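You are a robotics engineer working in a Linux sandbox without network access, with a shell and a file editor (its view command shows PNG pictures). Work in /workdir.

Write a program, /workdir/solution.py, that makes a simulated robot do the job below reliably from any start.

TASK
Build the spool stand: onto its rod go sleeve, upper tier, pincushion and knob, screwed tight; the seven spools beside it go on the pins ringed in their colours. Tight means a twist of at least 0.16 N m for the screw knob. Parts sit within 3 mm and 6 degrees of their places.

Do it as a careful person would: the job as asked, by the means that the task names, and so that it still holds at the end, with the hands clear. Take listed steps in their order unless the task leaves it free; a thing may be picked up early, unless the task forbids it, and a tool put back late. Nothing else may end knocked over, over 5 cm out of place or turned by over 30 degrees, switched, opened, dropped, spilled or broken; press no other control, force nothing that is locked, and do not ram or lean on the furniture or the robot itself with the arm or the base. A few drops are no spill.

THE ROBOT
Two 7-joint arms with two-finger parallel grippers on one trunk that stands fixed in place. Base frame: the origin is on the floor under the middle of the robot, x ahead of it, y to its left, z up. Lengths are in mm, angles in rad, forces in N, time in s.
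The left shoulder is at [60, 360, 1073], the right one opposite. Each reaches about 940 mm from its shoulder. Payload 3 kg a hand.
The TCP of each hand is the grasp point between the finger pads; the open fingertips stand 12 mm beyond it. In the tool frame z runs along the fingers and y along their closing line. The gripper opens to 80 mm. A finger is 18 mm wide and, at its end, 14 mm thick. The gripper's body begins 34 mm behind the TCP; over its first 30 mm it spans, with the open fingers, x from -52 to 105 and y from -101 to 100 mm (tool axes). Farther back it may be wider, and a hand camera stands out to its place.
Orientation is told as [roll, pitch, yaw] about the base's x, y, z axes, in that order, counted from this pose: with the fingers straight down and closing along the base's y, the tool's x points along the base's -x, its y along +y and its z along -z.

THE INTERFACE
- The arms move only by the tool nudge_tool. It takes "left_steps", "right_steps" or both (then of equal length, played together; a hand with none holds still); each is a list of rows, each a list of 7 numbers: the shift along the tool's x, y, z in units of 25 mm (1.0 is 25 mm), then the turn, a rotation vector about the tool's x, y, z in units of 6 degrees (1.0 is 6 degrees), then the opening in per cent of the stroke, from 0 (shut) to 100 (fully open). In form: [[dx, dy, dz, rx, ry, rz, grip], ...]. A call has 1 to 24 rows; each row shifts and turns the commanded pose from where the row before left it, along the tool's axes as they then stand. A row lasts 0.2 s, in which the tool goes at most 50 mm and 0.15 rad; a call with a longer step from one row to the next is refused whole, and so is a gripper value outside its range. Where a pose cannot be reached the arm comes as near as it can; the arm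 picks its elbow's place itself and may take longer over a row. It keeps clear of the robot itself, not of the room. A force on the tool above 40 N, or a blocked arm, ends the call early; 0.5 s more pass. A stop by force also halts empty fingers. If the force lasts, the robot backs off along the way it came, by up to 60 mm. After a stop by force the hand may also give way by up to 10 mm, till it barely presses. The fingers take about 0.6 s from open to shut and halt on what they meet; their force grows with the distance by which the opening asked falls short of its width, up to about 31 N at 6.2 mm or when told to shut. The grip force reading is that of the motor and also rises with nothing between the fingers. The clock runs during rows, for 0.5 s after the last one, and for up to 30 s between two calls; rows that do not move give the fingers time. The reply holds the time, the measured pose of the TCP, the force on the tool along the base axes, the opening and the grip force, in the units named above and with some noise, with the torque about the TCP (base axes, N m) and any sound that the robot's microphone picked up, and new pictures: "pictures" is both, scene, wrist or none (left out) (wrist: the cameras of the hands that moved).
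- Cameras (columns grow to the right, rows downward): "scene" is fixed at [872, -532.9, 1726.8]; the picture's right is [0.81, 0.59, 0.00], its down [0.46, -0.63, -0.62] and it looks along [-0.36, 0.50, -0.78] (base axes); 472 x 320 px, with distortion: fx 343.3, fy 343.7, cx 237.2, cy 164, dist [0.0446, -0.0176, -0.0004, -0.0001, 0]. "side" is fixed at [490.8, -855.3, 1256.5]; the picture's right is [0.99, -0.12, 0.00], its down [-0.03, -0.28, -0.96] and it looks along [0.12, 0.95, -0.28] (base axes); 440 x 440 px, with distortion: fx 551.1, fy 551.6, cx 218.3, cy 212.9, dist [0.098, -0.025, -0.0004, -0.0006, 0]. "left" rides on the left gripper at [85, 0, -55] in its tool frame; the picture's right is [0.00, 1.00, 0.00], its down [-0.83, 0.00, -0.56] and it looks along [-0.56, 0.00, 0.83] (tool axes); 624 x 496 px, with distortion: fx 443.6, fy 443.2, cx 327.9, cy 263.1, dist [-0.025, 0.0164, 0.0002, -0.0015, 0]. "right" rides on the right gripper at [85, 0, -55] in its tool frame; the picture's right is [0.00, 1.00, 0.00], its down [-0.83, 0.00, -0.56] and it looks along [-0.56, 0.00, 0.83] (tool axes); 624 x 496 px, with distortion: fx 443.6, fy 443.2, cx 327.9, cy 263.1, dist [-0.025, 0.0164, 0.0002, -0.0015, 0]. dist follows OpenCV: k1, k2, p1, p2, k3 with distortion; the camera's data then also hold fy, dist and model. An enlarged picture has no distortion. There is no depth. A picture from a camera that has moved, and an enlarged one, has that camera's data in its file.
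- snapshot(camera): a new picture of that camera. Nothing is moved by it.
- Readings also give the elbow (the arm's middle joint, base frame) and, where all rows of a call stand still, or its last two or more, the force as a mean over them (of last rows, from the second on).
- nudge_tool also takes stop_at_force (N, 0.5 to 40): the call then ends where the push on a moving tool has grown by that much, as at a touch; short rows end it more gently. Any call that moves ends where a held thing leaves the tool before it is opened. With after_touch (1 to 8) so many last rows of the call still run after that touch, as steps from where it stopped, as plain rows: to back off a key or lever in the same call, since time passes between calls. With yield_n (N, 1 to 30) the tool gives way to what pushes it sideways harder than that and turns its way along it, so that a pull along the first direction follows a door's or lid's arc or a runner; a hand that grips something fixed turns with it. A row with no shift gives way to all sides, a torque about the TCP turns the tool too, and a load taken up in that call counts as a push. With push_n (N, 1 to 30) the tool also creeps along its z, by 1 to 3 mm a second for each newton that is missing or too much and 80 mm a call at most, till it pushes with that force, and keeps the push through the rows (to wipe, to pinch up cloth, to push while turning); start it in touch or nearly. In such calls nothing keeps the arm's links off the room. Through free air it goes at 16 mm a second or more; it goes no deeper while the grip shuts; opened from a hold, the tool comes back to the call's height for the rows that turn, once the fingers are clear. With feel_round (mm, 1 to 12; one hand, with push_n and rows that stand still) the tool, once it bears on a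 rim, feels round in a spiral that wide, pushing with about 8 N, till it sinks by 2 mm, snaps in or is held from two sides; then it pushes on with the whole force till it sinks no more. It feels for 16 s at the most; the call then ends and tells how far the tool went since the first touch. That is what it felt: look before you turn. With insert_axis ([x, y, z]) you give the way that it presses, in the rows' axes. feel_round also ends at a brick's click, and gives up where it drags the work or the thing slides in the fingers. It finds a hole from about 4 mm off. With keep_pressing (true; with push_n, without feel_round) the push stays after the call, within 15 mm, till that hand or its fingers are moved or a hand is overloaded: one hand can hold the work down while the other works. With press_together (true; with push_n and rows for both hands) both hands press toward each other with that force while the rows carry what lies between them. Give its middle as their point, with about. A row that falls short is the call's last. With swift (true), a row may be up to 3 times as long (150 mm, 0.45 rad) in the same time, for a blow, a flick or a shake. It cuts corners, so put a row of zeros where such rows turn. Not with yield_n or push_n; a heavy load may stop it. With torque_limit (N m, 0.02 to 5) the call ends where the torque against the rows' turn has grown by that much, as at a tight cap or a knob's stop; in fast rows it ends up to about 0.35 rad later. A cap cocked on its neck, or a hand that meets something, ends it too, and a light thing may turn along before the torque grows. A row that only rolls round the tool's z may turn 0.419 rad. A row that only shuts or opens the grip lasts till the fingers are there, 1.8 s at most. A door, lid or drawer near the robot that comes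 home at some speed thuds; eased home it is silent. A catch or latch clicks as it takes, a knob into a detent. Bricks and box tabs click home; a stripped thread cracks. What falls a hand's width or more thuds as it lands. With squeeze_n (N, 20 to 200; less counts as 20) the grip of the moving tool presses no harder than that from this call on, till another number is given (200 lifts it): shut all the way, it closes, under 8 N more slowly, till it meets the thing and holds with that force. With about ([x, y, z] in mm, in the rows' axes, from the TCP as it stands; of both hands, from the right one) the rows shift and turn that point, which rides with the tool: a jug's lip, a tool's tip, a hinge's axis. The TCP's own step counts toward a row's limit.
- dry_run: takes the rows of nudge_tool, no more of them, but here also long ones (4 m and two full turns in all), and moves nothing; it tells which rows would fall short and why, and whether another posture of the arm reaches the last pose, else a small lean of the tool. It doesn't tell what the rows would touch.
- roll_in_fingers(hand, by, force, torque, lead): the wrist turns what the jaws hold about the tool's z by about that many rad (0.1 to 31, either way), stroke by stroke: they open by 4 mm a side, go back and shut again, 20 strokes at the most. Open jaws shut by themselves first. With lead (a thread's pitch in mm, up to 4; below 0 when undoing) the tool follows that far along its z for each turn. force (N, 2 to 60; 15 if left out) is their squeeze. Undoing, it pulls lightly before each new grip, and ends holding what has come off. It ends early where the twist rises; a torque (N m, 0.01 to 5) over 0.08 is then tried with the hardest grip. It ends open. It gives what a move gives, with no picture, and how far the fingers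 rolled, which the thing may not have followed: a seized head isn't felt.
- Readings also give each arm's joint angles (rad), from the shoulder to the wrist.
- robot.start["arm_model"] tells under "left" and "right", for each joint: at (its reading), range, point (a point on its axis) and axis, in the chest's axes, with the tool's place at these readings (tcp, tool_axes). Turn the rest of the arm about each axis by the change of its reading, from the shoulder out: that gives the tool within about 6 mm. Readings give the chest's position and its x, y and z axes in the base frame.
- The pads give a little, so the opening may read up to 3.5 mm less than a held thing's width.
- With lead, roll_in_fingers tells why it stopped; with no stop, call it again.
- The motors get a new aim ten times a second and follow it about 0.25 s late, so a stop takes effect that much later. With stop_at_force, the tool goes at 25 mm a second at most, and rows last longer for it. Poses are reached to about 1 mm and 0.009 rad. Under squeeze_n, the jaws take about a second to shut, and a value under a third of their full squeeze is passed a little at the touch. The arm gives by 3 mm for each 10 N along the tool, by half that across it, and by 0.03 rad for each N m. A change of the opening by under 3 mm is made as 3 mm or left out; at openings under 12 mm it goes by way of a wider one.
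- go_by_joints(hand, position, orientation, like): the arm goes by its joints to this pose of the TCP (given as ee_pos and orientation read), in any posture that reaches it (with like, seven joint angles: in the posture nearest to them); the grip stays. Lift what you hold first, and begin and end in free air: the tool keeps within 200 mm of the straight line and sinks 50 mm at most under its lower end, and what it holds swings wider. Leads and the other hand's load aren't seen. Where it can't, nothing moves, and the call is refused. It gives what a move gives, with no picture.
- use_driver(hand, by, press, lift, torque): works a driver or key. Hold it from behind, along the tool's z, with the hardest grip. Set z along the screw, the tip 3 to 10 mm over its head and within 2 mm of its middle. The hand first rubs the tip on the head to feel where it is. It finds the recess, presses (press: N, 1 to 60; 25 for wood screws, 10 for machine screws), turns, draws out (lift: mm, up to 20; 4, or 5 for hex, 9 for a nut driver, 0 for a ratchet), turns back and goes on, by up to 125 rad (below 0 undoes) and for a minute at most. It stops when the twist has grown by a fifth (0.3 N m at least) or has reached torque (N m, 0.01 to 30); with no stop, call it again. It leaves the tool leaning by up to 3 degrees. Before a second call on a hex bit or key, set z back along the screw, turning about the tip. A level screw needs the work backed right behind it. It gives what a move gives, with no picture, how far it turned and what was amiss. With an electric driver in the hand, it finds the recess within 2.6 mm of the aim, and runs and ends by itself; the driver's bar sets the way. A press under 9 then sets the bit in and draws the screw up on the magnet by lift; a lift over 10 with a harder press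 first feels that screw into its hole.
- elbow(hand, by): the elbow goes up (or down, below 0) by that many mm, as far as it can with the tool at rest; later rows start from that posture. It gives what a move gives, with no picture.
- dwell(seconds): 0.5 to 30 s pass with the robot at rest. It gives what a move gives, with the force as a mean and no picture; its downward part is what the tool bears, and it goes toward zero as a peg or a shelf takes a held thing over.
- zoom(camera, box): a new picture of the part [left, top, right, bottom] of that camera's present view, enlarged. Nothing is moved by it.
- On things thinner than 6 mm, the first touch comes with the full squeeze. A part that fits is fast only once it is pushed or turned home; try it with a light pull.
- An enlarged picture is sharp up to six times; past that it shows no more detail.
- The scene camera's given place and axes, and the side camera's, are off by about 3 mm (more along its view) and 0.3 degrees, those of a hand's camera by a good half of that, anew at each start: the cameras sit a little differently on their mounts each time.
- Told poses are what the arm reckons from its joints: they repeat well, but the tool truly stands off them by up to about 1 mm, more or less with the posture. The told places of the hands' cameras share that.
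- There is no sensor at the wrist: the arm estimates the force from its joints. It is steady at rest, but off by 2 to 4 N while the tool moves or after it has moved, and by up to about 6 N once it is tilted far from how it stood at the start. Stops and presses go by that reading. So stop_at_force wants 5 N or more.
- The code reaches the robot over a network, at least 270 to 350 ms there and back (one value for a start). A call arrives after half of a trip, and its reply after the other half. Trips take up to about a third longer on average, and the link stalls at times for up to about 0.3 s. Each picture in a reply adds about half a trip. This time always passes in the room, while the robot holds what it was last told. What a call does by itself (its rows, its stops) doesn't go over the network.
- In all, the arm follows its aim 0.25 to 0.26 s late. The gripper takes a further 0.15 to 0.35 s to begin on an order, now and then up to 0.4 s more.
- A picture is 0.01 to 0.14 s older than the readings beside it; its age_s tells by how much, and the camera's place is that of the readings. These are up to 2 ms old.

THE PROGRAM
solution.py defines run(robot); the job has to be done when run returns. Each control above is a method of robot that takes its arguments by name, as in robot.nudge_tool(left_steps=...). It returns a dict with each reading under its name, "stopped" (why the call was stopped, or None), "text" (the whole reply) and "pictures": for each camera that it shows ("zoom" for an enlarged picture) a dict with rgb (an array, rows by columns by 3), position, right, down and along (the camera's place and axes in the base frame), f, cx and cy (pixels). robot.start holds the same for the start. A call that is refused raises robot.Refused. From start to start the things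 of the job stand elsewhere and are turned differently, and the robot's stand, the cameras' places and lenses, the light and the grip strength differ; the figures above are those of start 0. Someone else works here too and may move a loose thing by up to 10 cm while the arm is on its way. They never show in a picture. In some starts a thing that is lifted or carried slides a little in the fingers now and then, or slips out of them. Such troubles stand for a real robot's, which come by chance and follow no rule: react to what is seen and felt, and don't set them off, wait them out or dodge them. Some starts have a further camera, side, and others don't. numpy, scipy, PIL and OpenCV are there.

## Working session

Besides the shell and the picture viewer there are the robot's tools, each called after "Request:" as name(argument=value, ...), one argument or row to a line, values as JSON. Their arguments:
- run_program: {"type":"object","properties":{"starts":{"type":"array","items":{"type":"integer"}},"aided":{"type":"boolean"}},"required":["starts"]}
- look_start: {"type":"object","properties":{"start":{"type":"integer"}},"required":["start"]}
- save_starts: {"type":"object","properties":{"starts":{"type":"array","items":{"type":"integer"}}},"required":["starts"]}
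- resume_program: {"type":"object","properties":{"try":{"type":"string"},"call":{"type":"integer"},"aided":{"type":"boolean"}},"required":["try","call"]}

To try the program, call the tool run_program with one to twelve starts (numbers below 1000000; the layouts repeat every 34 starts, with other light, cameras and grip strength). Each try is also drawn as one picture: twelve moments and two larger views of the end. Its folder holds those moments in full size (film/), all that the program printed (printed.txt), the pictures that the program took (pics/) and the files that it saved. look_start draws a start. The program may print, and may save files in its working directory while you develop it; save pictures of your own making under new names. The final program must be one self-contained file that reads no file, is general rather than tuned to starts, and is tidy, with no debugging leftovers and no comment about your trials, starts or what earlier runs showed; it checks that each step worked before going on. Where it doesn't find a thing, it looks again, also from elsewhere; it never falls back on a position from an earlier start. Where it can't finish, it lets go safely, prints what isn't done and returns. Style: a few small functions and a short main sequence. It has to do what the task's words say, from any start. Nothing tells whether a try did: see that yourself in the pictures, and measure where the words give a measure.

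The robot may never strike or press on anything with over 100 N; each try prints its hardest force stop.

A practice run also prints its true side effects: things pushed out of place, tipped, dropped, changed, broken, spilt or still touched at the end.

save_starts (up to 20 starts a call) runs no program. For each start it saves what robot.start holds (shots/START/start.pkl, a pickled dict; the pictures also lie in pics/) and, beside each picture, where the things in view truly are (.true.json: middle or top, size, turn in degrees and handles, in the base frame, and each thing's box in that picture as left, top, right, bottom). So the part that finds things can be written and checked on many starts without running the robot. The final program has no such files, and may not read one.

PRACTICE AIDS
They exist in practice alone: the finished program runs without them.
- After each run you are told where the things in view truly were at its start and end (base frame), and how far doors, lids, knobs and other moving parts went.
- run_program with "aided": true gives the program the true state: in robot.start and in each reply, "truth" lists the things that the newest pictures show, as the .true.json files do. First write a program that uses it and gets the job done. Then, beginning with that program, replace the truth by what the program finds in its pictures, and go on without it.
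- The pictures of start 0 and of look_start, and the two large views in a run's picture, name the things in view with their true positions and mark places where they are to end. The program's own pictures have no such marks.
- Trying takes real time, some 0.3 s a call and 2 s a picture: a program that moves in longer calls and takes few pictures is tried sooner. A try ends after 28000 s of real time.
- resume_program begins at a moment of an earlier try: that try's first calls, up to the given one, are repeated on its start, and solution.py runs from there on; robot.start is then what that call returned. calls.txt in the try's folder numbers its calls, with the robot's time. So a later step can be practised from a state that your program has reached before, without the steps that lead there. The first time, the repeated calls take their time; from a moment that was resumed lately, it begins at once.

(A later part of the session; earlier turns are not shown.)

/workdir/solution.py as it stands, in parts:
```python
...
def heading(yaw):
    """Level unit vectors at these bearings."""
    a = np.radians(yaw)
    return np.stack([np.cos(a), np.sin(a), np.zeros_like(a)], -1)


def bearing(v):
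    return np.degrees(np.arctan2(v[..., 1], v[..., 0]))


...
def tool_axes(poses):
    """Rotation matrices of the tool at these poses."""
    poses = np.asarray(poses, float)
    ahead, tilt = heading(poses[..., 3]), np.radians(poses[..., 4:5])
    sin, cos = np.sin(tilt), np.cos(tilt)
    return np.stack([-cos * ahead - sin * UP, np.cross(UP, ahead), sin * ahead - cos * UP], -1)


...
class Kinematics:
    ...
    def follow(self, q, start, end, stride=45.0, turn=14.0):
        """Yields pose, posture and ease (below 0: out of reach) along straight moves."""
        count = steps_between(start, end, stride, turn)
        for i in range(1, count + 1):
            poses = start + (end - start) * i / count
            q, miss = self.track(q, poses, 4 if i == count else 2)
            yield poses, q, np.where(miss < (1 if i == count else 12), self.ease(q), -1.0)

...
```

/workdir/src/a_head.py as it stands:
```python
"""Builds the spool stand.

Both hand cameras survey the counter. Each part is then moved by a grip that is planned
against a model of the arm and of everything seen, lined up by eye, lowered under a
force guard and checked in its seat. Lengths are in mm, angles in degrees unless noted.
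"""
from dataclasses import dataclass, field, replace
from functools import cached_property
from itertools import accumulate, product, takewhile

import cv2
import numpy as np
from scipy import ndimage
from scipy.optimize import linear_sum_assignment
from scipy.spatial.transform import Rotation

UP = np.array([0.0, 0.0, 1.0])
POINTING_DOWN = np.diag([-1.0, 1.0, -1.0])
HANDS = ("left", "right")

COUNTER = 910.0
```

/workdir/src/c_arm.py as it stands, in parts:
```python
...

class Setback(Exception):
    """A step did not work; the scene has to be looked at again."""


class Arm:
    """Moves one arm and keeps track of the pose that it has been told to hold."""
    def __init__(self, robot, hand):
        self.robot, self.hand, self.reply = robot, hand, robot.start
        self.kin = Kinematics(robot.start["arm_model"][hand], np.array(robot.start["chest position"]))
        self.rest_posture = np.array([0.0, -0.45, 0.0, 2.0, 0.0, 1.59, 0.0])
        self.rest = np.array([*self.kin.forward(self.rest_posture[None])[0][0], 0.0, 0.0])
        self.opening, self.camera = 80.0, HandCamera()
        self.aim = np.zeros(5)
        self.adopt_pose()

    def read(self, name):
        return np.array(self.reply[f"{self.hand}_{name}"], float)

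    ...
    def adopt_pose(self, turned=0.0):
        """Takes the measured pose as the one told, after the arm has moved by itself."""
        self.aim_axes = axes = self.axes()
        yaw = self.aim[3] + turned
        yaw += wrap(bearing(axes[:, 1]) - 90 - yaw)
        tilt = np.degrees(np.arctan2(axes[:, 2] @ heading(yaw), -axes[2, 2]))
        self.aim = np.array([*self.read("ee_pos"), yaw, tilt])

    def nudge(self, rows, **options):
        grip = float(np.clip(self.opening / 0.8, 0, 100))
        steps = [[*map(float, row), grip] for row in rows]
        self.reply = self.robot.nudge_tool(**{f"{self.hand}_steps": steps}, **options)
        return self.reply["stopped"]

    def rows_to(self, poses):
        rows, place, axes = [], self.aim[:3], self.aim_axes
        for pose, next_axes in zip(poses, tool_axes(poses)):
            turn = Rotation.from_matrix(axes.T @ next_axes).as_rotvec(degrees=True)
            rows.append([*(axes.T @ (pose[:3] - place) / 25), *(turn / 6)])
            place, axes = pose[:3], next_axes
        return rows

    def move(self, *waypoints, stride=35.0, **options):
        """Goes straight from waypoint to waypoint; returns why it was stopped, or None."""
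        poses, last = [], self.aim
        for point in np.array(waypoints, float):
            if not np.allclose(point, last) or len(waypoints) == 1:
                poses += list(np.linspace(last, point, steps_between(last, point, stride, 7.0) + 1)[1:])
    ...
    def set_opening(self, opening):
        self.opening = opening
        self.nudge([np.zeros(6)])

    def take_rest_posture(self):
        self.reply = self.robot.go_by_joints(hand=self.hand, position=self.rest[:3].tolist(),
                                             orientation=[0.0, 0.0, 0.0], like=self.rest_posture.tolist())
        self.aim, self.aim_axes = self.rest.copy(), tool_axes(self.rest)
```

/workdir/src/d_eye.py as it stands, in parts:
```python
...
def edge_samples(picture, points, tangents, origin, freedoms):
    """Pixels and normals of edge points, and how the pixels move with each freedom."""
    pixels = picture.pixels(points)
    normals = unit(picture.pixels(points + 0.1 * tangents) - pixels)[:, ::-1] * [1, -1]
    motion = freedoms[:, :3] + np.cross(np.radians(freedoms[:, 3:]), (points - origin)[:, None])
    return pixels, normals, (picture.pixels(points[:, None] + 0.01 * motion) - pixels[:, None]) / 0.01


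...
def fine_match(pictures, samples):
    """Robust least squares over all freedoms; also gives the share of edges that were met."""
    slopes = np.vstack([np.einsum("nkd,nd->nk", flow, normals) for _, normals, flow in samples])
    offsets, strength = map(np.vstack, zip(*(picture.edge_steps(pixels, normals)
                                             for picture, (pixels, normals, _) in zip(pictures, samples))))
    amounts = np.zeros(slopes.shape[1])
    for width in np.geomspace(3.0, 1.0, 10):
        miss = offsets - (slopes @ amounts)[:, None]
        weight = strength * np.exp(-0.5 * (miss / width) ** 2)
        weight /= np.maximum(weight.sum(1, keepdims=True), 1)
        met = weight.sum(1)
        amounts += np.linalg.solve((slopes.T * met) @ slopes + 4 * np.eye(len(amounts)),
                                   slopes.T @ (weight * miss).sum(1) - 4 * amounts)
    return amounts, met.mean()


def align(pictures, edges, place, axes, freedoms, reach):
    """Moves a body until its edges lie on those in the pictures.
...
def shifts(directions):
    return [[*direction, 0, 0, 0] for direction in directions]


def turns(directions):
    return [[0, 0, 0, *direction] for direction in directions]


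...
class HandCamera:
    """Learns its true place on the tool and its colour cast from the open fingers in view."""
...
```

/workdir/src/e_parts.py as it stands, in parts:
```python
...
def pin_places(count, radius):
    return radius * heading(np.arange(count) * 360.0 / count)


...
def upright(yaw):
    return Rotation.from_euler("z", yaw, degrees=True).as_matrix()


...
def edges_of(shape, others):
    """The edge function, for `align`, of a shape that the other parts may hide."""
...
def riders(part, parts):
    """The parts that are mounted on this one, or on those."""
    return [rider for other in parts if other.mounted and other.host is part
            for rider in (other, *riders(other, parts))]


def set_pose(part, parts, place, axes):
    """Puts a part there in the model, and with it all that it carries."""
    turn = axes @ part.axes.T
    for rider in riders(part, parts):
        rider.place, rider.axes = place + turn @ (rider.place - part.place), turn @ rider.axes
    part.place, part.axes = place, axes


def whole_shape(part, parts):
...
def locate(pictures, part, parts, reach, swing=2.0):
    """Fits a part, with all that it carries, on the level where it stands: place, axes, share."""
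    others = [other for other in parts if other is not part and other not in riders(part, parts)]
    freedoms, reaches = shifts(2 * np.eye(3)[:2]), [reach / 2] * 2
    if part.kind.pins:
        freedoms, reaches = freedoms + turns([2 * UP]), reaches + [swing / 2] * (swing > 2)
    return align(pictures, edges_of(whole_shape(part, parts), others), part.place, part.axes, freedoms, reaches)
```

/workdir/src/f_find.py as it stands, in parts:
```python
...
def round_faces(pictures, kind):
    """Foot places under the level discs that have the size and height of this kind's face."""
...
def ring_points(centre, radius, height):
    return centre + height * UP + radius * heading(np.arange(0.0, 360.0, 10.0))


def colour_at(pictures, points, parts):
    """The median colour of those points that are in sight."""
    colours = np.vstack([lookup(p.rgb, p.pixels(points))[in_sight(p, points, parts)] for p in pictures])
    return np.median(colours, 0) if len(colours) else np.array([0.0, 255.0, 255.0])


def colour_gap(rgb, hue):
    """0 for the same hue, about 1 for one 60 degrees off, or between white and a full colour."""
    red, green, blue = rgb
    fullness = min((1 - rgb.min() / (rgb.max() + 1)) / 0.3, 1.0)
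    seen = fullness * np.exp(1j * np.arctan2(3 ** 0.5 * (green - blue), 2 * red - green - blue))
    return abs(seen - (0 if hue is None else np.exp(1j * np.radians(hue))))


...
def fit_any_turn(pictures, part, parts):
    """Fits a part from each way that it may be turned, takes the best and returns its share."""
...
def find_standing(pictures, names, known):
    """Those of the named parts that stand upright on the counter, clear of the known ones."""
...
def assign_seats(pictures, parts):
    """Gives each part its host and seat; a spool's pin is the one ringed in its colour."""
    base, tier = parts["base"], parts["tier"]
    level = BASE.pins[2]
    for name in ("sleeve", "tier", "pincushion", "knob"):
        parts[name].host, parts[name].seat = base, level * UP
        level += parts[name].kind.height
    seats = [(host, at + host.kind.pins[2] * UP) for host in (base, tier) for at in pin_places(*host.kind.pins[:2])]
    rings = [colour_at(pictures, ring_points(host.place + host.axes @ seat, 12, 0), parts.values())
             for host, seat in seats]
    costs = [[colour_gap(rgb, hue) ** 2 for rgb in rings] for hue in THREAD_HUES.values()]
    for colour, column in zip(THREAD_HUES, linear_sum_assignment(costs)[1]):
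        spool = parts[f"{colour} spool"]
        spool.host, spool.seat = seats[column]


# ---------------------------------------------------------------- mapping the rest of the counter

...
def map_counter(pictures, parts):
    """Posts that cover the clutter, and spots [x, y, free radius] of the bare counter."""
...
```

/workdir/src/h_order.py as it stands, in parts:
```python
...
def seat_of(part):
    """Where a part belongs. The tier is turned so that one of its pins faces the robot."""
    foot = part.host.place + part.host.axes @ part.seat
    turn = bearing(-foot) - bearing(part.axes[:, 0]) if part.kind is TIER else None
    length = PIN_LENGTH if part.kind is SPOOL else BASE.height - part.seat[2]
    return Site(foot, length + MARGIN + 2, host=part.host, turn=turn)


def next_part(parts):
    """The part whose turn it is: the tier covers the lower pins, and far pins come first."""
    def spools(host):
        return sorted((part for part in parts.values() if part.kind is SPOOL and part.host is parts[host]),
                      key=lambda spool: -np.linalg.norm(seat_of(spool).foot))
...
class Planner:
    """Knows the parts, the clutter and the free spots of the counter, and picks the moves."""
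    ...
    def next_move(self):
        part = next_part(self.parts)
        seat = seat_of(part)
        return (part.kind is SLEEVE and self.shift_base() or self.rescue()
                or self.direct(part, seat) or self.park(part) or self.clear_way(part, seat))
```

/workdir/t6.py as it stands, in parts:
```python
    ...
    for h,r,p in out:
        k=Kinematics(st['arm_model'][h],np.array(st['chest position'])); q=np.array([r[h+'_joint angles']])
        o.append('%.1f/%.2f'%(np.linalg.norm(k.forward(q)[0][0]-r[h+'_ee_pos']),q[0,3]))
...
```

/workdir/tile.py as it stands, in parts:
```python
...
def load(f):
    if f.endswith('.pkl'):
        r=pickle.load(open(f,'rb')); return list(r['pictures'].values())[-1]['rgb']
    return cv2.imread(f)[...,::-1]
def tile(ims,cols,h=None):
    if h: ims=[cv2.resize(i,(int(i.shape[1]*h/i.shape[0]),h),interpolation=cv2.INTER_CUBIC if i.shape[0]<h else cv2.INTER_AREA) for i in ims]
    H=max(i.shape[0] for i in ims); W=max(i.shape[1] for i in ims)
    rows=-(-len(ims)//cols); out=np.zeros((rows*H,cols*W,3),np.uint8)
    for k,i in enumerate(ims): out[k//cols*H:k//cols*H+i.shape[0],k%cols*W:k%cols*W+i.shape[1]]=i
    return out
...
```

```bash
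cd /workdir && python - <<'E'
p='/workdir/src/c_arm.py'; s=open(p).read()
s=s.replace("self.opening, self.camera = 80.0, HandCamera()","self.opening, self.camera = 80.0, HandCamera()\n        self.load, self.load_pose = None, None")
s=s.replace('''        self.reply = self.robot.nudge_tool(**{f"{self.hand}_steps": steps}, **options)
        return self.reply["stopped"]
''','''        self.reply = self.robot.nudge_tool(**{f"{self.hand}_steps": steps}, **options)
        if self.load:
            place, axes = self.load_pose
            self.load.place, self.load.axes = self.read("ee_pos") + self.axes() @ place, self.axes() @ axes
        return self.reply["stopped"]

    def hold(self, part):
        """From now on the part follows the tool in the model."""
        self.load = part
        self.load_pose = self.axes().T @ (part.place - self.read("ee_pos")), self.axes().T @ part.axes

    def picture(self):
        self.nudge([np.zeros(6)], pictures="wrist")
        return self.camera.picture(self.reply["pictures"][self.hand], self.read("ee_pos"), self.axes(),
                                   self.read("opening"))
''')
s=s.replace('''    def take_rest_posture(self):''','''    def lower(self, *waypoints):
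        """Goes down until something pushes back; a touch that is gone at once is passed over."""
        waypoints = list(waypoints)
        for _ in range(3):
            height = self.aim[2]
            if not self.move(*waypoints, stop_at_force=TOUCH) or self.aim[2] > height - 1.5:
                return
            waypoints = [point for point in waypoints[:-1] if point[2] < self.aim[2]] + waypoints[-1:]

    def take_rest_posture(self):''')
s=s.replace("class Setback","TOUCH = 6.0    # N\n\n\nclass Setback")
open(p,'w').write(s)
E
cat > src/i_work.py <<'E'


# ---------------------------------------------------------------- carrying out a move

def travel(arm, goal, kind, posts):
    way = route(arm, arm.read("joint angles"), arm.aim, goal, kind, posts, bool(arm.load))
    if not way:
        raise Setback(f"no clear way for the {arm.hand} arm")
    for leg in np.split(way[0], [1, 4]):
        if not np.allclose(leg[-1], arm.aim):
            arm.move(*leg, stride=22.0 if arm.load else 35.0)


def sight(picture, part, parts, reach):
    """Corrects a part's place by this picture; it has to be within `reach` of where it was."""
    place, axes, share = locate([picture], part, parts, reach)
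    log("sight", part, place, axes, share, picture)
    if share < 0.35 or np.linalg.norm(place - part.place) > reach + 2:
        raise Setback(f"the {part.name} is not where it was")
    set_pose(part, parts, place, axes)


def check_load(arm):
    """Takes a picture and learns from it how the part sits in the fingers."""
    picture, part, side = arm.picture(), arm.load, arm.axes()[:, 1]
    if abs(arm.read("opening") - part.kind.width) > 3:
        arm.load = None
        raise Setback(f"the {part.name} is not in the fingers")
    swing = [[*np.cross(np.radians(side), part.place - arm.read("ee_pos")), *side]]
    freedoms = shifts([np.cross(side, UP), UP]) + swing + shifts([side]) + turns([UP] * bool(part.kind.pins))
    place, axes, share = align([picture], edges_of(part.kind.shape, []), part.place, part.axes, freedoms, [4, 4, 6])
    log("load", part, place, axes, share, picture)
    if share < 0.3:
        raise Setback(f"the {part.name} has shifted in the fingers")
    part.place, part.axes = place, axes
    arm.hold(part)
    return picture


def pose_for(arm, foot):
    """The pose, near the present one, at which the held part stands upright with its foot there."""
    offset, axes = arm.load_pose
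    pose = arm.aim.copy()
    pose[4] += np.degrees(np.arcsin(tool_axes(pose) @ axes[:, 2] @ heading(pose[3])))
    pose[:3] = foot - tool_axes(pose) @ offset
    return pose


def vantage(arm, picture, move, planner):
    """The pose near the seat from which the camera, past the held part, best tells where that is."""
    part, host, over, parts = move.part, move.target.host, move.target.over(move.leave), planner.parts.values()
    ways = np.array(list(product((0, -50, 50, -100, 100), (0, -70, 70), (0, 25, -40)))) @ upright(over[3]).T
    poses = over + ways @ np.eye(3, 5)
    poses = poses[hand_room(poses, part.kind, planner.posts(part), True) > MARGIN]
    q, ease = np.tile(arm.rest_posture, (len(poses), 1)), np.zeros(0)
    for _, q, ease in arm.kin.follow(q, arm.rest, poses, 90, 22) if len(poses) else ():
        pass
    mount = arm.axes().T @ (picture.position - arm.read("ee_pos"))
    camera, turn, (offset, axes) = copy(picture), tool_axes(over), arm.load_pose
    camera.axes = picture.axes @ arm.axes() @ turn.T
    others = [other for other in parts if other not in (part, host, *riders(host, parts))]
    freedoms = np.array(shifts(np.eye(3)[:2]) + turns([UP]))

    def doubt(pose):
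        camera.position = pose[:3] + turn @ mount
        held = replace(part, place=pose[:3] + turn @ offset, axes=turn @ axes)
        edges = edges_of(whole_shape(host, parts), [held, *others])(camera, host.place, host.axes)
        _, normals, flow = edge_samples(camera, *edges, move.target.foot, freedoms)
        slopes = np.einsum("nkd,nd->nk", flow, normals)
        spread = np.sqrt(np.trace(np.linalg.inv(slopes.T @ slopes + np.eye(3))[:2, :2]))
        return 30 * spread + np.linalg.norm(pose - over) / 100
    return min([over, *poses[ease > 0.15]], key=doubt)


def take(move, planner):
    """Looks at the part from just above, grips it and lifts it."""
    arm, part, parts = move.arm, move.part, planner.parts.values()
    arm.opening = part.kind.width + PLAY
    travel(arm, move.source.over(move.take), part.kind, planner.posts())
    sight(arm.picture(), part, parts, 7.0)
    grip = move.take + (part.place - move.source.foot) @ np.eye(3, 5)
    arm.move(move.source.over(grip))
    arm.lower(moved(grip, move.source.rise / 2, move.source.back), grip)
    if arm.aim[2] > grip[2] + 2:
        raise Setback(f"something is in the way of the {part.name}")
    arm.set_opening(0.0)
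    if abs(arm.read("opening") - part.kind.width) > 3:
        raise Setback(f"the fingers missed the {part.name}")
    side = arm.axes()[:, 1]
    part.place = part.place + side * (side @ (arm.read("ee_pos") - part.place))
    arm.hold(part)
    arm.move(*([move.target.over(grip)] if part.kind is BASE else
               [moved(grip, 4), moved(grip, move.source.rise / 2, move.source.back), move.source.over(grip)]), stride=15.0)


def set_down(arm, foot, marks=()):
    """Lowers the held part, gently about each height mark; returns how high its foot stays."""
    heights = [mark + step for mark in (*marks, 0) for step in (3, 1, -1, -3)]
    pose = pose_for(arm, foot)
    arm.lower(*(moved(pose, height) for height in heights if pose[2] + height < arm.aim[2]))
    return arm.load.place[2] - foot[2]


def let_go(arm, kind, site):
    arm.load = None
    arm.set_opening(kind.width + PLAY)
    arm.move(moved(arm.aim, site.rise / 2, site.back), site.over(arm.aim), stride=20.0)


def thread_on(move, planner):
    """Lines the held part up over its pin or the rod, and lowers it on."""
    arm, part, parts, posts = move.arm, move.part, planner.parts.values(), planner.posts(move.part)
    length = move.target.rise - MARGIN - 2
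    over = move.target.over(move.leave)
    lookout = vantage(arm, check_load(arm), move, planner)
    travel(arm, lookout, part.kind, posts)
    sight(check_load(arm), part.host, parts, 7.0)
    if lookout is not over and np.linalg.norm(lookout - over) > 1:
        travel(arm, over, part.kind, posts)
        check_load(arm)
    foot = seat_of(part).foot
    arm.move(pose_for(arm, foot + (length + 5) * UP))
    log("over", part, part.place, part.axes, 0, None)
    left = set_down(arm, foot, [length])
    log("down", part, part.place, part.axes, left, None)
    if left > length - 3:
        arm.nudge([np.zeros(6)] * 2, push_n=8, feel_round=5, insert_axis=(-arm.axes()[2]).tolist())
        print(arm.reply["text"][:600])
        arm.adopt_pose()
        left = set_down(arm, np.array([*part.place[:2], foot[2]]))
        log("felt", part, part.place, part.axes, left, None)
    if left > (9.5 if part.kind is KNOB else 2.5):
        raise Setback(f"the {part.name} does not go onto its seat")


def screw_tight(arm):
    for _ in range(5):
        arm.reply = arm.robot.roll_in_fingers(hand=arm.hand, by=20, force=20, torque=0.08, lead=1.25)
        print(arm.reply["text"][:300])
        if arm.reply["stopped"]:
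            break
    arm.load, arm.opening = None, float(arm.read("opening"))
    arm.adopt_pose()


def carry_out(move, planner):
    arm, part, parts = move.arm, move.part, planner.parts.values()
    take(move, planner)
    if move.target.host:
        thread_on(move, planner)
        if part.kind is KNOB:
            screw_tight(arm)
        part.place, part.mounted = seat_of(part).foot, True
    else:
        travel(arm, move.target.over(move.leave), part.kind, planner.posts(part))
        if part.kind is not BASE:
            check_load(arm)
        if set_down(arm, move.target.foot) > 3:
            raise Setback(f"something is in the way of the {part.name}")
        part.place = np.array([*part.place[:2], COUNTER])
        planner.base_settled |= part.kind is BASE
    part.axes = upright(bearing(part.axes[:, 0]))
    let_go(arm, part.kind, Site(part.place, 25.0 if part.kind is KNOB and part.mounted else max(move.target.rise, 45.0)))
    sight(arm.picture(), part, parts, 3.0)
    go_home(arm, part.kind, planner.posts())


def go_home(arm, kind, posts):
    travel(arm, arm.rest, kind, posts)
    arm.take_rest_posture()
E
cat > src/j_main.py <<'E'


# ---------------------------------------------------------------- the job

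def survey(arms, middle):
    """Pictures of the counter from a zigzag of stations, each hand on its own side."""
    pictures = []
    for arm, side in zip(arms, (1, -1)):
        arm.opening = 80.0
        for k in range(5 * side, -6 * side, -side):
            direction = middle + 7.5 * k
            if (direction > 0) == (side > 0):
                radius, tilt = (560, -50) if k % 2 else (680, -56)
                arm.move([*radius * heading(direction)[:2], 1270, direction - 180 * side, tilt], stride=45.0)
                pictures.append(arm.picture())
        arm.move(arm.rest, stride=45.0)
        arm.take_rest_posture()
    return pictures


def run(robot):
    arms = [Arm(robot, hand) for hand in HANDS]
    middle = bearing(sum(arm.aim[:3] for arm in arms))
    for arm in arms:
        arm.move([*arm.aim[:2], max(arm.aim[2], 1230), 0, 0], arm.rest)
        arm.take_rest_posture()
    pictures = survey(arms, middle)
    parts = {part.name: part for part in find_standing(pictures, list(WANTED), [])}
    assign_seats(pictures, parts)
    planner = Planner(arms, parts, *map_counter(pictures, list(parts.values())))
    log_scene(planner, pictures)
    while next_part(parts):
        move = planner.next_move()
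        log_move(move)
        carry_out(move, planner)
E
sed -i 's/^from dataclasses/from copy import copy\nfrom dataclasses/' src/a_head.py
cat > devtail.py <<'E'


import pickle as _pk, traceback as _tb, time as _time
_S = dict(truth={}, n=0, t=0, robot=None)
def _short(n): return {'spool stand base':'base','upper tier':'tier','brass sleeve':'sleeve','screw knob':'knob'}.get(n,n.replace('cotton ',''))
class _Spy:
    def __init__(s, robot): s._r = robot; s.start = robot.start; s.Refused = robot.Refused
    def __getattr__(s, name):
        def call(**k):
            r = getattr(s._r, name)(**k); _S['n'] += 1; _S['t'] = r.get('time_s', _S['t']); _S['reply'] = r
            T = r.get('truth')
            if T and r.get('pictures'):
                _S['now'] = {}
                for t in (T if isinstance(T, list) else T.get('things', [])):
                    n = _short(t['name']); old = _S['truth'].get(n); _S['truth'][n] = _S['now'][n] = t
                    if old and n != _S.get('part') and 'foot_top_z' in t and (np.linalg.norm(np.array(old['centre']) - t['centre']) > 2.5 or abs(t['tilt']-old['tilt']) > 3):
                        print('   !! MOVED', n, old['centre'], '->', t['centre'], 'tilt', t['tilt'], 'call', _S['n'])
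            if r.get('stopped') and "row's line" not in r['stopped']: print('   !! stopped', _S['n'], r['stopped'][:150])
            for line in r.get('text', '').split('\n'):
                if any(w in line for w in ('sound', 'heard', 'thud', 'crack', 'click', 'short')): print('   !! text', _S['n'], line[:200])
            return r
        return call
def log(tag, part, place, axes, share, picture):
    t = _S.get('now', {}).get(part.name) if picture else None
    tr = ''
    if t:
        c = place + axes[:, 2] * part.kind.height / 2
        tr = 'err %s truetilt %s' % (np.round(c - t['centre'], 1), t['tilt'])
    print('  %3d %5.0fs %-5s %-12s at %s d %s tilt %.1f share %.2f %s' % (_S['n'], _S['t'], tag, part.name, place.round(1), (place - part.place).round(1), np.degrees(np.arccos(min(axes[2, 2], 1))), share, tr), flush=True)
    if picture and _S['planner']:
        parts = [replace(p, host=None) for p in _S['planner'].parts.values()]
        _pk.dump(dict(tag=tag, name=part.name, place=place, axes=axes, share=share, position=picture.position, shot=picture.lens, usable=picture.usable > 0, tint=np.median(picture.lens['rgb'].reshape(-1,3)/(picture.rgb.reshape(-1,3)+1e-3),0),
                      parts=[(p.name, p.place, p.axes, p.mounted) for p in parts], reply={k: v for k, v in _S['reply'].items() if k != 'pictures'}), open('c%03d_%s.pkl' % (_S['n'], tag), 'wb'))
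def log_scene(planner, pictures):
    _S['planner'] = planner
    _pk.dump((planner.clutter, planner.spots), open('scene_%d.pkl' % _S['n'], 'wb'))
    _pk.dump([(p.lens, p.position, p.usable > 0, np.median(p.lens['rgb'].reshape(-1,3)/(p.rgb.reshape(-1,3)+1e-3),0)) for p in pictures], open('views_%d.pkl' % _S['n'], 'wb'))
    print('scene', len(planner.parts), len(planner.clutter), ' '.join('%s %s' % (n[:4], p.place[:2].round()) for n, p in planner.parts.items()))
def log_move(m):
    if not m: return print('NO MOVE')
    _S['part'] = m.part.name
    print('MOVE call %d %s %s %s take %s leave %s cost %.0f' % (_S['n'], m.part.name, 'seat' if m.target.host else 'PARK', m.arm.hand, m.take.round(), m.leave.round(), m.cost), flush=True)
_run = run
def run(robot):
    np.set_printoptions(suppress=True)
    try: _run(_Spy(robot))
    except Exception: print(_tb.format_exc()[-900:])
    print('END calls', _S['n'], 'time', _S['t'], 'cpu %.0f' % _time.process_time())
E
cat > mk.sh <<'E'
#!/bin/bash
cat /workdir/src/*.py /workdir/devtail.py "$@" > /workdir/solution.py
E
./mk.sh; python -c "exec(open('solution.py').read())"; cat o1.txt o2.txt; python - <<'E'
import pickle
d=pickle.load(open('/workdir/runs/008_start8/k0.pkl','rb')); print(type(d['truth']), str(d['truth'])[:300])
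E
```

```text
0 S 14s *purp:L20(2) *knob:L15(15) slee:R-70(9) blue:L10(2) red :R10(2) yell:L10(1) whit:R40(2) tier:L45(3) gree:L0(1) oran:L0(1) purp:L30(2) pinc:R10(1) knob:L0(8)
1 g 12s *slee:R30(14) slee:R-70(9) red :R10(2) blue:L10(2) whit:L10(1) yell:L30(2) tier:R45(4) gree:L30(3) purp:R30(2) oran:L30(2) pinc:R0(0) knob:R0(8)
2 S 9s slee:R-65(12) whit:L40(17) yell:R40(10) red :L10(1) blue:L30(2) tier:L45(4) gree:L0(1) purp:L10(17) oran:L30(2) pinc:R0(0) knob:R0(8)
3 g 7s slee:L-70(10) red :L10(2) whit:L10(6) blue:L10(1) yell:L30(2) tier:R45(3) gree:L0(1) oran:R0(1) purp:L30(2) pinc:R0(0) knob:R0(8)
4 g 10s slee:R-70(9) blue:L10(4) red :R10(2) yell:L10(1) whit:L30(2) tier:R45(4) gree:L10(14) oran:L0(1) purp:L30(2) pinc:R10(1) *knob:R0(9) knob:L0(9)
17 g 10s slee:R-70(10) red :R10(2) blue:L20(2) whit:L10(1) yell:R30(2) tier:R45(4) gree:R45(3) oran:L0(1) purp:L30(2) pinc:R0(0) knob:R0(8)
18 g 10s slee:R-70(9) blue:R30(4) yell:L40(3) red :L20(2) whit:L30(2) tier:R45(4) purp:R30(3) gree:L40(3) oran:L30(2) pinc:R10(1) knob:R0(8)
19 g 10s slee:R-65(15) blue:L10(2) red :R30(2) yell:L10(1) whit:L30(2) tier:R45(4) gree:L10(14) oran:L0(1) purp:L30(2) pinc:R10(1) knob:L0(10)
20 S 20s *slee:R15(11) *blue:R30(4) slee:R-70(9) whit:R30(3) red :L30(5) yell:L30(2) blue:L30(2) tier:R45(4) *gree:L40(11) gree:R0(1) oran:R0(1) purp:L30(2) pinc:R0(0) knob:R0(8)
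21 S 27s *base:L0(0) *slee:L0(12) slee:L-70(9) whit:L10(2) yell:L30(5) red :L10(7) blue:L-50(18) tier:L45(5) gree:L30(2) purp:L0(1) oran:L-35(7) pinc:L0(0) knob:L0(8)
<class 'list'> [{'name': 'spool stand base', 'centre': [643.0, -47.0, 996.0], 'size': [136.0, 136.0, 172.0], 'yaw': -87.0, 'tilt': 0, 'foot_top_z': [910.0, 1082.0]}, {'name': 'brass sleeve', 'centre': [723.0, -341.0, 937.0], 'size': [16.0, 15.0, 54.0], 'yaw': 121.0, 'tilt': 0, 'foot_top_z': [910.0, 964.0]}, {'name
```

Request:
run_program(
  starts=[8],
  aided=true,
)

```text
start 8: the program ran to its end; ended at 122 s after 52 calls; force stops 0; side effects: none; picture: runs/012_start8/film.png
truly, at the start (base frame, mm): spool stand base middle [643.0, -47.0, 996.0], turned -88.0 degrees; brass sleeve middle [723.0, -341.0, 937.0], turned 121.0 degrees; upper tier middle [745.0, -223.0, 940.0], turned -102.0 degrees; pincushion middle [590.0, -167.0, 921.0], turned -97.0 degrees; red cotton spool middle [605.0, 105.0, 932.0], turned -82.0 degrees; blue cotton spool middle [665.0, 58.0, 932.0], turned 177.0 degrees; yellow cotton spool middle [651.0, 185.0, 932.0], turned 158.0 degrees; white cotton spool middle [800.0, 143.0, 932.0], turned -7.0 degrees; green cotton spool middle [717.0, 250.0, 932.0], turned -8.0 degrees; orange cotton spool middle [595.0, 55.0, 932.0], turned 180.0 degrees; purple cotton spool middle [717.0, 76.0, 932.0], turned 175.0 degrees; screw knob middle [631.0, -313.0, 919.0], turned 84.0 degrees; bobbin winder crank middle [825.0, 280.0, 961.0], turned to 0.0 degrees (shut 0.0, open 360.0); winder bobbin cup middle [895.0, 245.0, 958.0], turned to 0.0 degrees (shut 0.0, open 360.0); vacuum pump knob middle [920.0, 30.0, 1103.0], slid to -0.0 (shut 0.0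, open 42.0); vacuum treat jar lid middle [918.0, 30.0, 1035.0], turned to -0.0 degrees (shut 0.0, open 100.0)
truly, at the end (base frame, mm): spool stand base middle [643.0, -47.0, 996.0], turned -88.0 degrees; brass sleeve middle [643.0, -47.0, 961.0], turned 130.0 degrees; upper tier middle [686.0, -183.0, 940.0], turned -99.0 degrees; pincushion middle [590.0, -167.0, 921.0], turned -97.0 degrees; red cotton spool middle [605.0, 105.0, 932.0], turned -82.0 degrees; blue cotton spool middle [665.0, 58.0, 932.0], turned 177.0 degrees; yellow cotton spool middle [651.0, 185.0, 932.0], turned 158.0 degrees; white cotton spool middle [800.0, 143.0, 932.0], turned -7.0 degrees; green cotton spool middle [717.0, 250.0, 932.0], turned -8.0 degrees; orange cotton spool middle [595.0, 55.0, 932.0], turned 180.0 degrees; purple cotton spool middle [717.0, 76.0, 932.0], turned 175.0 degrees; screw knob middle [631.0, -313.0, 919.0], turned 84.0 degrees; vacuum pump knob middle [920.0, 30.0, 1103.0], slid to -0.0 (shut 0.0, open 42.0); vacuum release button middle [920.0, -8.0, 1035.0], slid to -0.0 (shut 0.0, open 3.0); vacuum treat jar lid middle [918.0, 30.0, 1035.0], turned to -0.0 degrees (shut 0.0, open 100.0); vacuum treat jar middle [927.0, 30.0, 969.0], turned -90.0 degrees
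truly, parts that move: bobbin winder crank turns from 0 (shut) to 360 (open) degrees: 0 at the start, 0 to 0 on the way, 0 at the end; winder bobbin cup turns from 0 (shut) to 360 (open) degrees: 0 at the start, 0 to 0 on the way, 0 at the end; vacuum pump knob slides from 0 (shut) to 42 (open) mm: -0 at the start, -0 to -0 on the way, -0 at the end; vacuum treat jar lid turns from 0 (shut) to 100 (open) degrees: -0 at the start, -0 to -0 on the way, -0 at the end; tester contact slides from 0 (shut) to 22 (open) mm: -0 at the start, -0 to -0 on the way, -0 at the end; vacuum release button slides from 0 (shut) to 3 (open) mm: -0 at the start, -0 to -0 on the way, -0 at the end
scene 12 230 base [644. -47.] tier [ 746. -224.] pinc [ 590. -168.] oran [596.  54.] red  [606. 105.] yell [652. 185.] blue [665.  58.] purp [718.  76.] gree [718. 250.] whit [801. 143.] knob [ 631. -313.] slee [ 724. -342.]
MOVE call 32 sleeve seat right take [ 722. -348.  956. -105.  -70.] leave [644. -53. 980. -90. -70.] cost 10
   !! MOVED press stud [865.0, -425.0, 918.0] -> [865.0, -455.0, 918.0] tilt 0 call 35
   35    86s sight sleeve       at [ 723.3 -341.4  910. ] d [-0.2  0.4  0. ] tilt 0.0 share 0.82 err [ 0.3 -0.4  0. ] truetilt 0
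   !! MOVED tier [745.0, -223.0, 940.0] -> [686.0, -183.0, 940.0] tilt 0 call 40
   !! MOVED press stud [865.0, -455.0, 918.0] -> [865.0, -425.0, 918.0] tilt 0 call 40
   !! MOVED press stud [865.0, -425.0, 918.0] -> [865.0, -455.0, 918.0] tilt 0 call 40
   40    95s load  sleeve       at [ 723.1 -341.2  964.6] d [-0.2  0.1 -0.8] tilt 0.5 share 0.81 err [ 0.1  0.1 -0.4] truetilt 0
   43   102s load  sleeve       at [ 712.9  -97.4 1052.6] d [ 0.1 -0.1 -0.3] tilt 0.6 share 0.79 err [-0.1 -0.1 -1.4] truetilt 0
   43   102s sight base         at [643.1 -47.2 910. ] d [-0.5  0.1  0. ] tilt 0.0 share 0.75 err [ 0.1 -0.2  0. ] truetilt 0
   46   106s load  sleeve       at [ 643.4  -47.9 1092.7] d [-0.1  0.1  0.2] tilt 0.6 share 0.88 err [ 0.4  0.4 -0.3] truetilt 0
   47   107s over  sleeve       at [ 642.1  -47.6 1086.2] d [0. 0. 0.] tilt 0.1 share 0.00 
   49   116s down  sleeve       at [643.  -47.1 933. ] d [0. 0. 0.] tilt 0.1 share -0.96 
   52   122s sight sleeve       at [643.1 -47.2 934. ] d [0. 0. 0.] tilt 0.0 share 0.00 err [ 0.1 -0.2  0. ] truetilt 0
Traceback (most recent call last):
  File "solution.py", line 1398, in run
    try: _run(_Spy(robot))
         ~~~~^^^^^^^^^^^^^
  File "solution.py", line 1352, in run
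    carry_out(move, planner)
    ~~~~~~~~~^^^^^^^^^^^^^^^
  File "solution.py", line 1311, in carry_out
    sight(arm.picture(), part, parts, 3.0)
    ~~~~~^^^^^^^^^^^^^^^^^^^^^^^^^^^^^^^^^
  File "solution.py", line 1166, in sight
    raise Setback(f"the {part.name} is not where it was")
<run_path>.Setback: the sleeve is not where it was

END calls 52 time 121.6 cpu 17
```

```bash
cd /workdir
python - <<'E'
p='/workdir/src/i_work.py'; s=open(p).read()
a=s.index('def let_go'); b=s.index('def thread_on')
s=s[:a]+'''def let_go(arm, kind):
    arm.load = None
    arm.set_opening(kind.width + PLAY)


'''+s[b:]
s=s.replace('''    let_go(arm, part.kind, Site(part.place, 25.0 if part.kind is KNOB and part.mounted else max(move.target.rise, 45.0)))
''','''    let_go(arm, part.kind)
    arm.move(moved(arm.aim, min(move.target.rise + 10, HOVER) if part.mounted else HOVER), stride=20.0)
''')
s+='''

def back_off(move, planner):
    """After a setback: puts back what the hand holds and takes the arm out of the way."""
    arm, kind = move.arm, move.part.kind
    if arm.load:
        if np.linalg.norm((arm.aim - move.leave)[:2]) < 15:
            arm.move([*arm.aim[:2], move.leave[2] + move.target.rise, *arm.aim[3:]], stride=15.0)
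        travel(arm, move.source.over(move.take), kind, planner.posts(move.part))
        arm.move(moved(move.take, move.source.rise / 2, move.source.back), moved(move.take, 6), stride=15.0, stop_at_force=TOUCH)
        set_down(arm, move.source.foot)
    let_go(arm, kind)
    go_home(arm, kind, planner.posts())
'''
open(p,'w').write(s)
p='/workdir/src/c_arm.py'; s=open(p).read()
s=s.replace('pictures="wrist"','pictures="both"')
open(p,'w').write(s)
p='/workdir/src/f_find.py'; s=open(p).read()
a=s.index('    seats = [(host, at'); b=s.index('# ---------------------------------------------------------------- mapping')
s=s[:a]+'''    spools = {parts[f"{colour} spool"]: hue for colour, hue in THREAD_HUES.items()}
    seats = [(host, at + host.kind.pins[2] * UP) for host in (base, tier) for at in pin_places(*host.kind.pins[:2])]
    seats = [(host, seat) for host, seat in seats
             if not any(spool.mounted and spool.host is host and np.allclose(spool.seat, seat) for spool in spools)]
    rings = [colour_at(pictures, ring_points(host.place + host.axes @ seat, 12, 0), parts.values())
             for host, seat in seats]
    loose = [spool for spool in spools if not spool.mounted]
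    costs = [[colour_gap(rgb, spools[spool]) ** 2 for rgb in rings] for spool in loose]
    for spool, column in zip(loose, linear_sum_assignment(np.reshape(costs, (len(loose), len(rings))))[1]):
        spool.host, spool.seat = seats[column]


def find_stand(pictures, base, parts):
    """Finds the base again with what it carries, and strikes off what has come off it."""
    fits = []
    for place in [base.place, *(place for place, _ in round_faces(pictures, BASE))]:
        set_pose(base, parts, place, base.axes)
        fits.append((fit_any_turn(pictures, base, [base, *riders(base, parts)]), base.place, base.axes))
    set_pose(base, parts, *max(fits, key=lambda fit: fit[0])[1:])
    return [base, *riders(base, parts)]


'''+s[b:]
open(p,'w').write(s)
p='/workdir/src/j_main.py'; s=open(p).read()
a=s.index('    pictures = survey(arms, middle)')
s=s[:a]+'''    parts, settled = {}, False
    for _ in range(5):
        pictures = survey(arms, middle)
        stand = find_stand(pictures, parts["base"], list(parts.values())) if parts else []
        found = find_standing(pictures, [name for name in WANTED if name not in [part.name for part in stand]], stand)
        parts = {part.name: part for part in stand + found}
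        if len(parts) < len(WANTED):
            log_scene(Planner(arms, parts, np.zeros((0, 4)), None), pictures)
            return print("missing", set(WANTED) - set(parts))
        assign_seats(pictures, parts)
        planner = Planner(arms, parts, *map_counter(pictures, list(parts.values())))
        planner.base_settled = settled
        log_scene(planner, pictures)
        try:
            while next_part(parts):
                move = planner.next_move()
                log_move(move)
                log_rest(robot)
                carry_out(move, planner)
            return log_rest(robot)
        except Setback as why:
            print("SETBACK", why)
            settled = planner.base_settled
            back_off(move, planner)
'''
open(p,'w').write(s)
p='/workdir/devtail.py'; s=open(p).read()
s=s.replace("if old and n != _S.get('part')","if old and n != 'press stud' and n != _S.get('part')")
s=s.replace("reply={k: v for k, v in _S['reply'].items() if k != 'pictures'})","reply={k: v for k, v in _S['reply'].items() if k != 'pictures'}, scene=_S['reply']['pictures'].get('scene'))")
s=s.replace("_run = run\n","""def log_rest(robot):
    r = robot.snapshot(camera='scene')
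    _pk.dump(dict(scene=r['pictures']['scene'], truth=r.get('truth'), parts=[(p.name, p.place, p.axes, p.mounted) for p in _S['planner'].parts.values()]), open('c%03d_rest.pkl' % _S['n'], 'wb'))
_run = run
""")
s=s.replace("    print('  %3d %5.0fs","    _P('  %3d %5.0fs").replace("class _Spy:","""_F = open('log.txt', 'w'); _print = print
def _P(*a, **k): _print(*a, file=_F, flush=True)
def print(*a, **k):
    _P(*a)
    s = ' '.join(map(str, a))
    if s.startswith(('SETBACK', 'END', 'missing', 'NO MOVE', 'Trace', '   !! MOVED')) or 'line ' in s[:200] and 'File' in s: _print(s[-400:])
class _Spy:""")
open(p,'w').write(s)
E
./mk.sh; python -c "exec(open('solution.py').read())"; cat o1.txt o2.txt | cut -c1-250 | grep -v "^[0-4] \|^1[789] \|^2[01] "
```

```text
5 g 39s *slee:R0(9) *base:R20(1) slee:R-70(9) blue:R40(10) yell:L45(8) red :R10(1) whit:L30(2) tier:R45(4) purp:R0(1) gree:L30(8) oran:L30(2) pinc:R0(1) knob:R0(8)
6 g 12s slee:R-70(10) yell:R10(2) whit:R30(28) blue:L20(2) red :L30(2) tier:R45(3) purp:R0(1) oran:R0(1) gree:L30(2) pinc:R0(0) knob:R0(8)
7 S 11s slee:R-70(10) blue:R10(2) yell:L10(1) red :L10(1) whit:L30(2) tier:R45(4) oran:L0(1) gree:L0(1) purp:L30(2) pinc:L0(0) knob:R0(8)
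8 g 10s slee:R-70(9) red :R10(2) blue:L10(2) whit:L10(1) yell:L30(2) tier:R45(4) oran:L30(3) gree:L0(1) purp:L0(2) pinc:R0(1) knob:R0(8)
9 S 19s *base:R20(1) slee:R-70(9) blue:R10(3) yell:R10(3) red :R10(1) whit:L30(2) tier:R45(3) oran:R0(1) purp:L40(8) gree:L30(2) pinc:R10(1) knob:R0(8)
10 g 4s slee:L-70(10) red :R30(3) blue:L40(9) FAIL white spool
11 g 9s slee:R-70(14) yell:R10(2) whit:L10(8) blue:L10(1) red :L30(2) tier:R45(3) gree:L30(3) purp:R40(6) oran:L30(2) pinc:R0(0) knob:R0(8)
12 g 13s slee:L-70(10) blue:L10(3) yell:L10(2) red :L10(1) whit:L30(2) tier:R45(4) gree:L0(1) oran:L0(1) purp:L30(2) pinc:R0(0) *knob:R35(12) knob:R0(8)
13 g 11s slee:R-70(10) yell:R10(2) whit:R-20(5) blue:R10(2) red :L30(2) tier:R45(3) purp:R0(1) oran:R0(1) gree:L30(2) pinc:R0(0) knob:R0(8)
14 S 32s *blue:L0(1) *base:R20(1) slee:R-70(9) whit:R30(3) red :L20(2) yell:L10(1) blue:L30(2) tier:R45(3) purp:L40(3) oran:R30(3) gree:L30(2) pinc:R10(1) *knob:R35(13) knob:R0(11)
15 g 10s slee:R-70(10) yell:R10(2) whit:L10(2) blue:L10(1) red :L30(2) tier:R45(3) purp:L30(3) oran:R0(1) gree:L30(2) pinc:R0(1) knob:R0(8)
16 S 21s *base:L20(1) slee:R-70(9) red :R30(2) blue:L10(2) whit:L10(1) yell:L30(2) tier:R45(4) gree:L10(14) oran:L30(3) purp:L30(2) pinc:L10(1) *knob:R35(18) knob:R0(8)
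22 g 12s slee:R-70(9) blue:R10(4) yell:L-65(14) red :R10(1) whit:L30(2) tier:R45(4) *gree:L-35(8) gree:R0(2) oran:R10(14) purp:R30(2) pinc:R10(1) knob:R0(11)
23 g 10s slee:L-65(16) whit:L10(2) red :L10(1) yell:L10(1) blue:L30(2) tier:R45(4) gree:L0(1) purp:L0(1) oran:R30(2) pinc:R0(0) knob:L0(8)
24 S 22s *base:L20(1) slee:R-70(10) yell:L-50(16) whit:L40(15) blue:L10(1) red :L30(2) tier:R45(3) gree:R40(3) oran:L0(1) purp:L30(2) pinc:L10(1) *knob:R0(9) knob:L0(9)
25 g 13s *slee:L15(10) slee:L-70(9) blue:R10(2) yell:L10(2) red :L10(1) whit:L30(2) tier:R45(3) gree:R30(2) oran:R0(1) purp:L30(2) pinc:R10(1) knob:R0(8)
26 g 10s slee:R-70(20) red :L10(2) whit:R40(6) blue:L10(1) yell:R30(2) tier:L45(4) oran:L30(3) gree:L0(2) purp:L30(2) pinc:R0(0) knob:R0(8)
27 g 13s slee:R-70(10) *blue:R40(24) blue:L45(12) red :R10(2) yell:R10(1) whit:R30(2) tier:R45(4) gree:R45(5) oran:R0(3) purp:L30(2) pinc:R0(0) knob:R0(8)
28 g 11s slee:R-70(9) red :R10(2) blue:L20(7) whit:L10(1) yell:L30(2) tier:R45(3) gree:R30(3) oran:L40(3) purp:L30(2) pinc:R0(0) knob:R0(18)
29 S 76s *pinc:L0(1) *blue:L0(7) *base:L20(1) slee:R-70(9) blue:L10(2) red :R20(2) yell:L10(1) whit:L30(2) tier:R45(3) gree:L0(2) oran:L0(1) purp:L30(2) pinc:L0(0) FAIL knob
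30 S 7s slee:R-70(10) whit:R30(7) red :R-20(12) yell:R10(1) blue:L30(2) tier:R45(3) oran:R0(1) purp:R10(14) gree:R30(2) pinc:R0(0) knob:R0(8)
31 S 20s *base:R20(1) slee:R-70(9) blue:R30(2) yell:L-65(8) red :R10(1) whit:L30(2) tier:R45(4) oran:L45(10) *gree:L40(10) gree:R0(2) purp:L30(2) pinc:R10(1) knob:R0(11)
32 g 18s *base:L20(1) slee:R-70(10) yell:R45(21) whit:L40(3) blue:L10(1) red :L30(2) tier:R45(4) gree:L10(14) oran:L30(2) purp:L30(2) pinc:R30(2) *knob:R0(10) knob:L0(9)
33 g 11s slee:R-70(10) red :R45(5) blue:L45(14) whit:L10(1) yell:L30(2) tier:R45(3) gree:R40(3) oran:L0(3) purp:L30(2) pinc:L10(1) knob:R0(11)
```

Request:
run_program(
  starts=[8],
  aided=true,
)

```text
start 8: the program ran to its end; ended at 1151 s after 409 calls; force stops 0; side effects: none; picture: runs/013_start8/film.png
truly, at the start (base frame, mm): spool stand base middle [643.0, -47.0, 996.0], turned -88.0 degrees; brass sleeve middle [723.0, -341.0, 937.0], turned 121.0 degrees; upper tier middle [745.0, -223.0, 940.0], turned -102.0 degrees; pincushion middle [590.0, -167.0, 921.0], turned -97.0 degrees; red cotton spool middle [605.0, 105.0, 932.0], turned -82.0 degrees; blue cotton spool middle [665.0, 58.0, 932.0], turned 177.0 degrees; yellow cotton spool middle [651.0, 185.0, 932.0], turned 158.0 degrees; white cotton spool middle [800.0, 143.0, 932.0], turned -7.0 degrees; green cotton spool middle [717.0, 250.0, 932.0], turned -8.0 degrees; orange cotton spool middle [595.0, 55.0, 932.0], turned 180.0 degrees; purple cotton spool middle [717.0, 76.0, 932.0], turned 175.0 degrees; screw knob middle [631.0, -313.0, 919.0], turned 84.0 degrees; bobbin winder crank middle [825.0, 280.0, 961.0], turned to 0.0 degrees (shut 0.0, open 360.0); winder bobbin cup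 middle [895.0, 245.0, 958.0], turned to 0.0 degrees (shut 0.0, open 360.0); vacuum pump knob middle [920.0, 30.0, 1103.0], slid to -0.0 (shut 0.0, open 42.0); vacuum treat jar lid middle [918.0, 30.0, 1035.0], turned to -0.0 degrees (shut 0.0, open 100.0)
truly, at the end (base frame, mm): spool stand base middle [645.0, -52.0, 996.0], turned -93.0 degrees; brass sleeve middle [645.0, -52.0, 961.0], turned 130.0 degrees; upper tier middle [644.0, -52.0, 1018.0], turned -158.0 degrees; pincushion middle [644.0, -52.0, 1059.0], turned -116.0 degrees; red cotton spool middle [676.0, -86.0, 956.0], turned -52.0 degrees; blue cotton spool middle [679.0, -20.0, 956.0], turned -154.0 degrees; yellow cotton spool middle [614.0, -17.0, 956.0], turned 153.0 degrees; white cotton spool middle [611.0, -83.0, 956.0], turned -11.0 degrees; green cotton spool middle [658.0, -87.0, 1018.0], turned -28.0 degrees; orange cotton spool middle [667.0, -22.0, 1018.0], turned 143.0 degrees; purple cotton spool middle [606.0, -47.0, 1018.0], turned 154.0 degrees; screw knob middle [645.0, -52.0, 1080.0], turned 98.0 degrees
truly, parts that move: bobbin winder crank turns from 0 (shut) to 360 (open) degrees: 0 at the start, 0 to 0 on the way, 0 at the end; winder bobbin cup turns from 0 (shut) to 360 (open) degrees: 0 at the start, 0 to 0 on the way, 0 at the end; vacuum pump knob slides from 0 (shut) to 42 (open) mm: -0 at the start, -0 to -0 on the way, -0 at the end; vacuum treat jar lid turns from 0 (shut) to 100 (open) degrees: -0 at the start, -0 to -0 on the way, -0 at the end; tester contact slides from 0 (shut) to 22 (open) mm: -0 at the start, -0 to -0 on the way, -0 at the end; vacuum release button slides from 0 (shut) to 3 (open) mm: -0 at the start, -0 to -0 on the way, -0 at the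 end; thread drawer slides from 0 (shut) to 361 (open) mm: 0 at the start, 0 to 0 on the way, 0 at the end
   !! MOVED dog biscuit [921.0, 44.0, 919.0] -> [921.0, 14.0, 919.0] tilt 0 call 88
SETBACK the blue spool does not go onto its seat
   !! MOVED dog biscuit [921.0, 14.0, 919.0] -> [921.0, 44.0, 919.0] tilt 0 call 133
   !! MOVED dog biscuit [921.0, 44.0, 919.0] -> [921.0, 14.0, 919.0] tilt 0 call 142
   !! MOVED thread reel [870.0, -380.0, 936.0] -> [915.0, -380.0, 936.0] tilt 0 call 190
SETBACK the right arm was held up on its way
   !! MOVED thread reel [915.0, -380.0, 936.0] -> [870.0, -380.0, 936.0] tilt 0 call 221
   !! MOVED thread reel [870.0, -380.0, 936.0] -> [915.0, -380.0, 936.0] tilt 0 call 233
   !! MOVED thread reel [915.0, -380.0, 936.0] -> [870.0, -380.0, 936.0] tilt 0 call 238
   !! MOVED thread reel [870.0, -380.0, 936.0] -> [915.0, -380.0, 936.0] tilt 0 call 238
   !! MOVED dog biscuit [921.0, 14.0, 919.0] -> [921.0, 44.0, 919.0] tilt 0 call 255
   !! MOVED thread reel [915.0, -380.0, 936.0] -> [870.0, -380.0, 936.0] tilt 0 call 311
SETBACK the knob does not go onto its seat
   !! MOVED base [642.0, -48.0, 996.0] -> [645.0, -52.0, 996.0] tilt 0 call 406
   !! MOVED sleeve [642.0, -48.0, 961.0] -> [645.0, -52.0, 961.0] tilt 0 call 406
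   !! MOVED tier [642.0, -48.0, 1018.0] -> [644.0, -52.0, 1018.0] tilt 0 call 406
   !! MOVED pincushion [642.0, -48.0, 1059.0] -> [644.0, -52.0, 1059.0] tilt 0 call 406
   !! MOVED red spool [677.0, -79.0, 956.0] -> [676.0, -86.0, 956.0] tilt 0 call 406
   !! MOVED blue spool [674.0, -14.0, 956.0] -> [679.0, -20.0, 956.0] tilt 0 call 406
   !! MOVED yellow spool [608.0, -16.0, 956.0] -> [614.0, -17.0, 956.0] tilt 0 call 406
   !! MOVED green spool [659.0, -82.0, 1018.0] -> [658.0, -87.0, 1018.0] tilt 0 call 406
   !! MOVED orange spool [662.0, -16.0, 1018.0] -> [667.0, -22.0, 1018.0] tilt 0 call 406
END calls 409 time 1150.0 cpu 114
```

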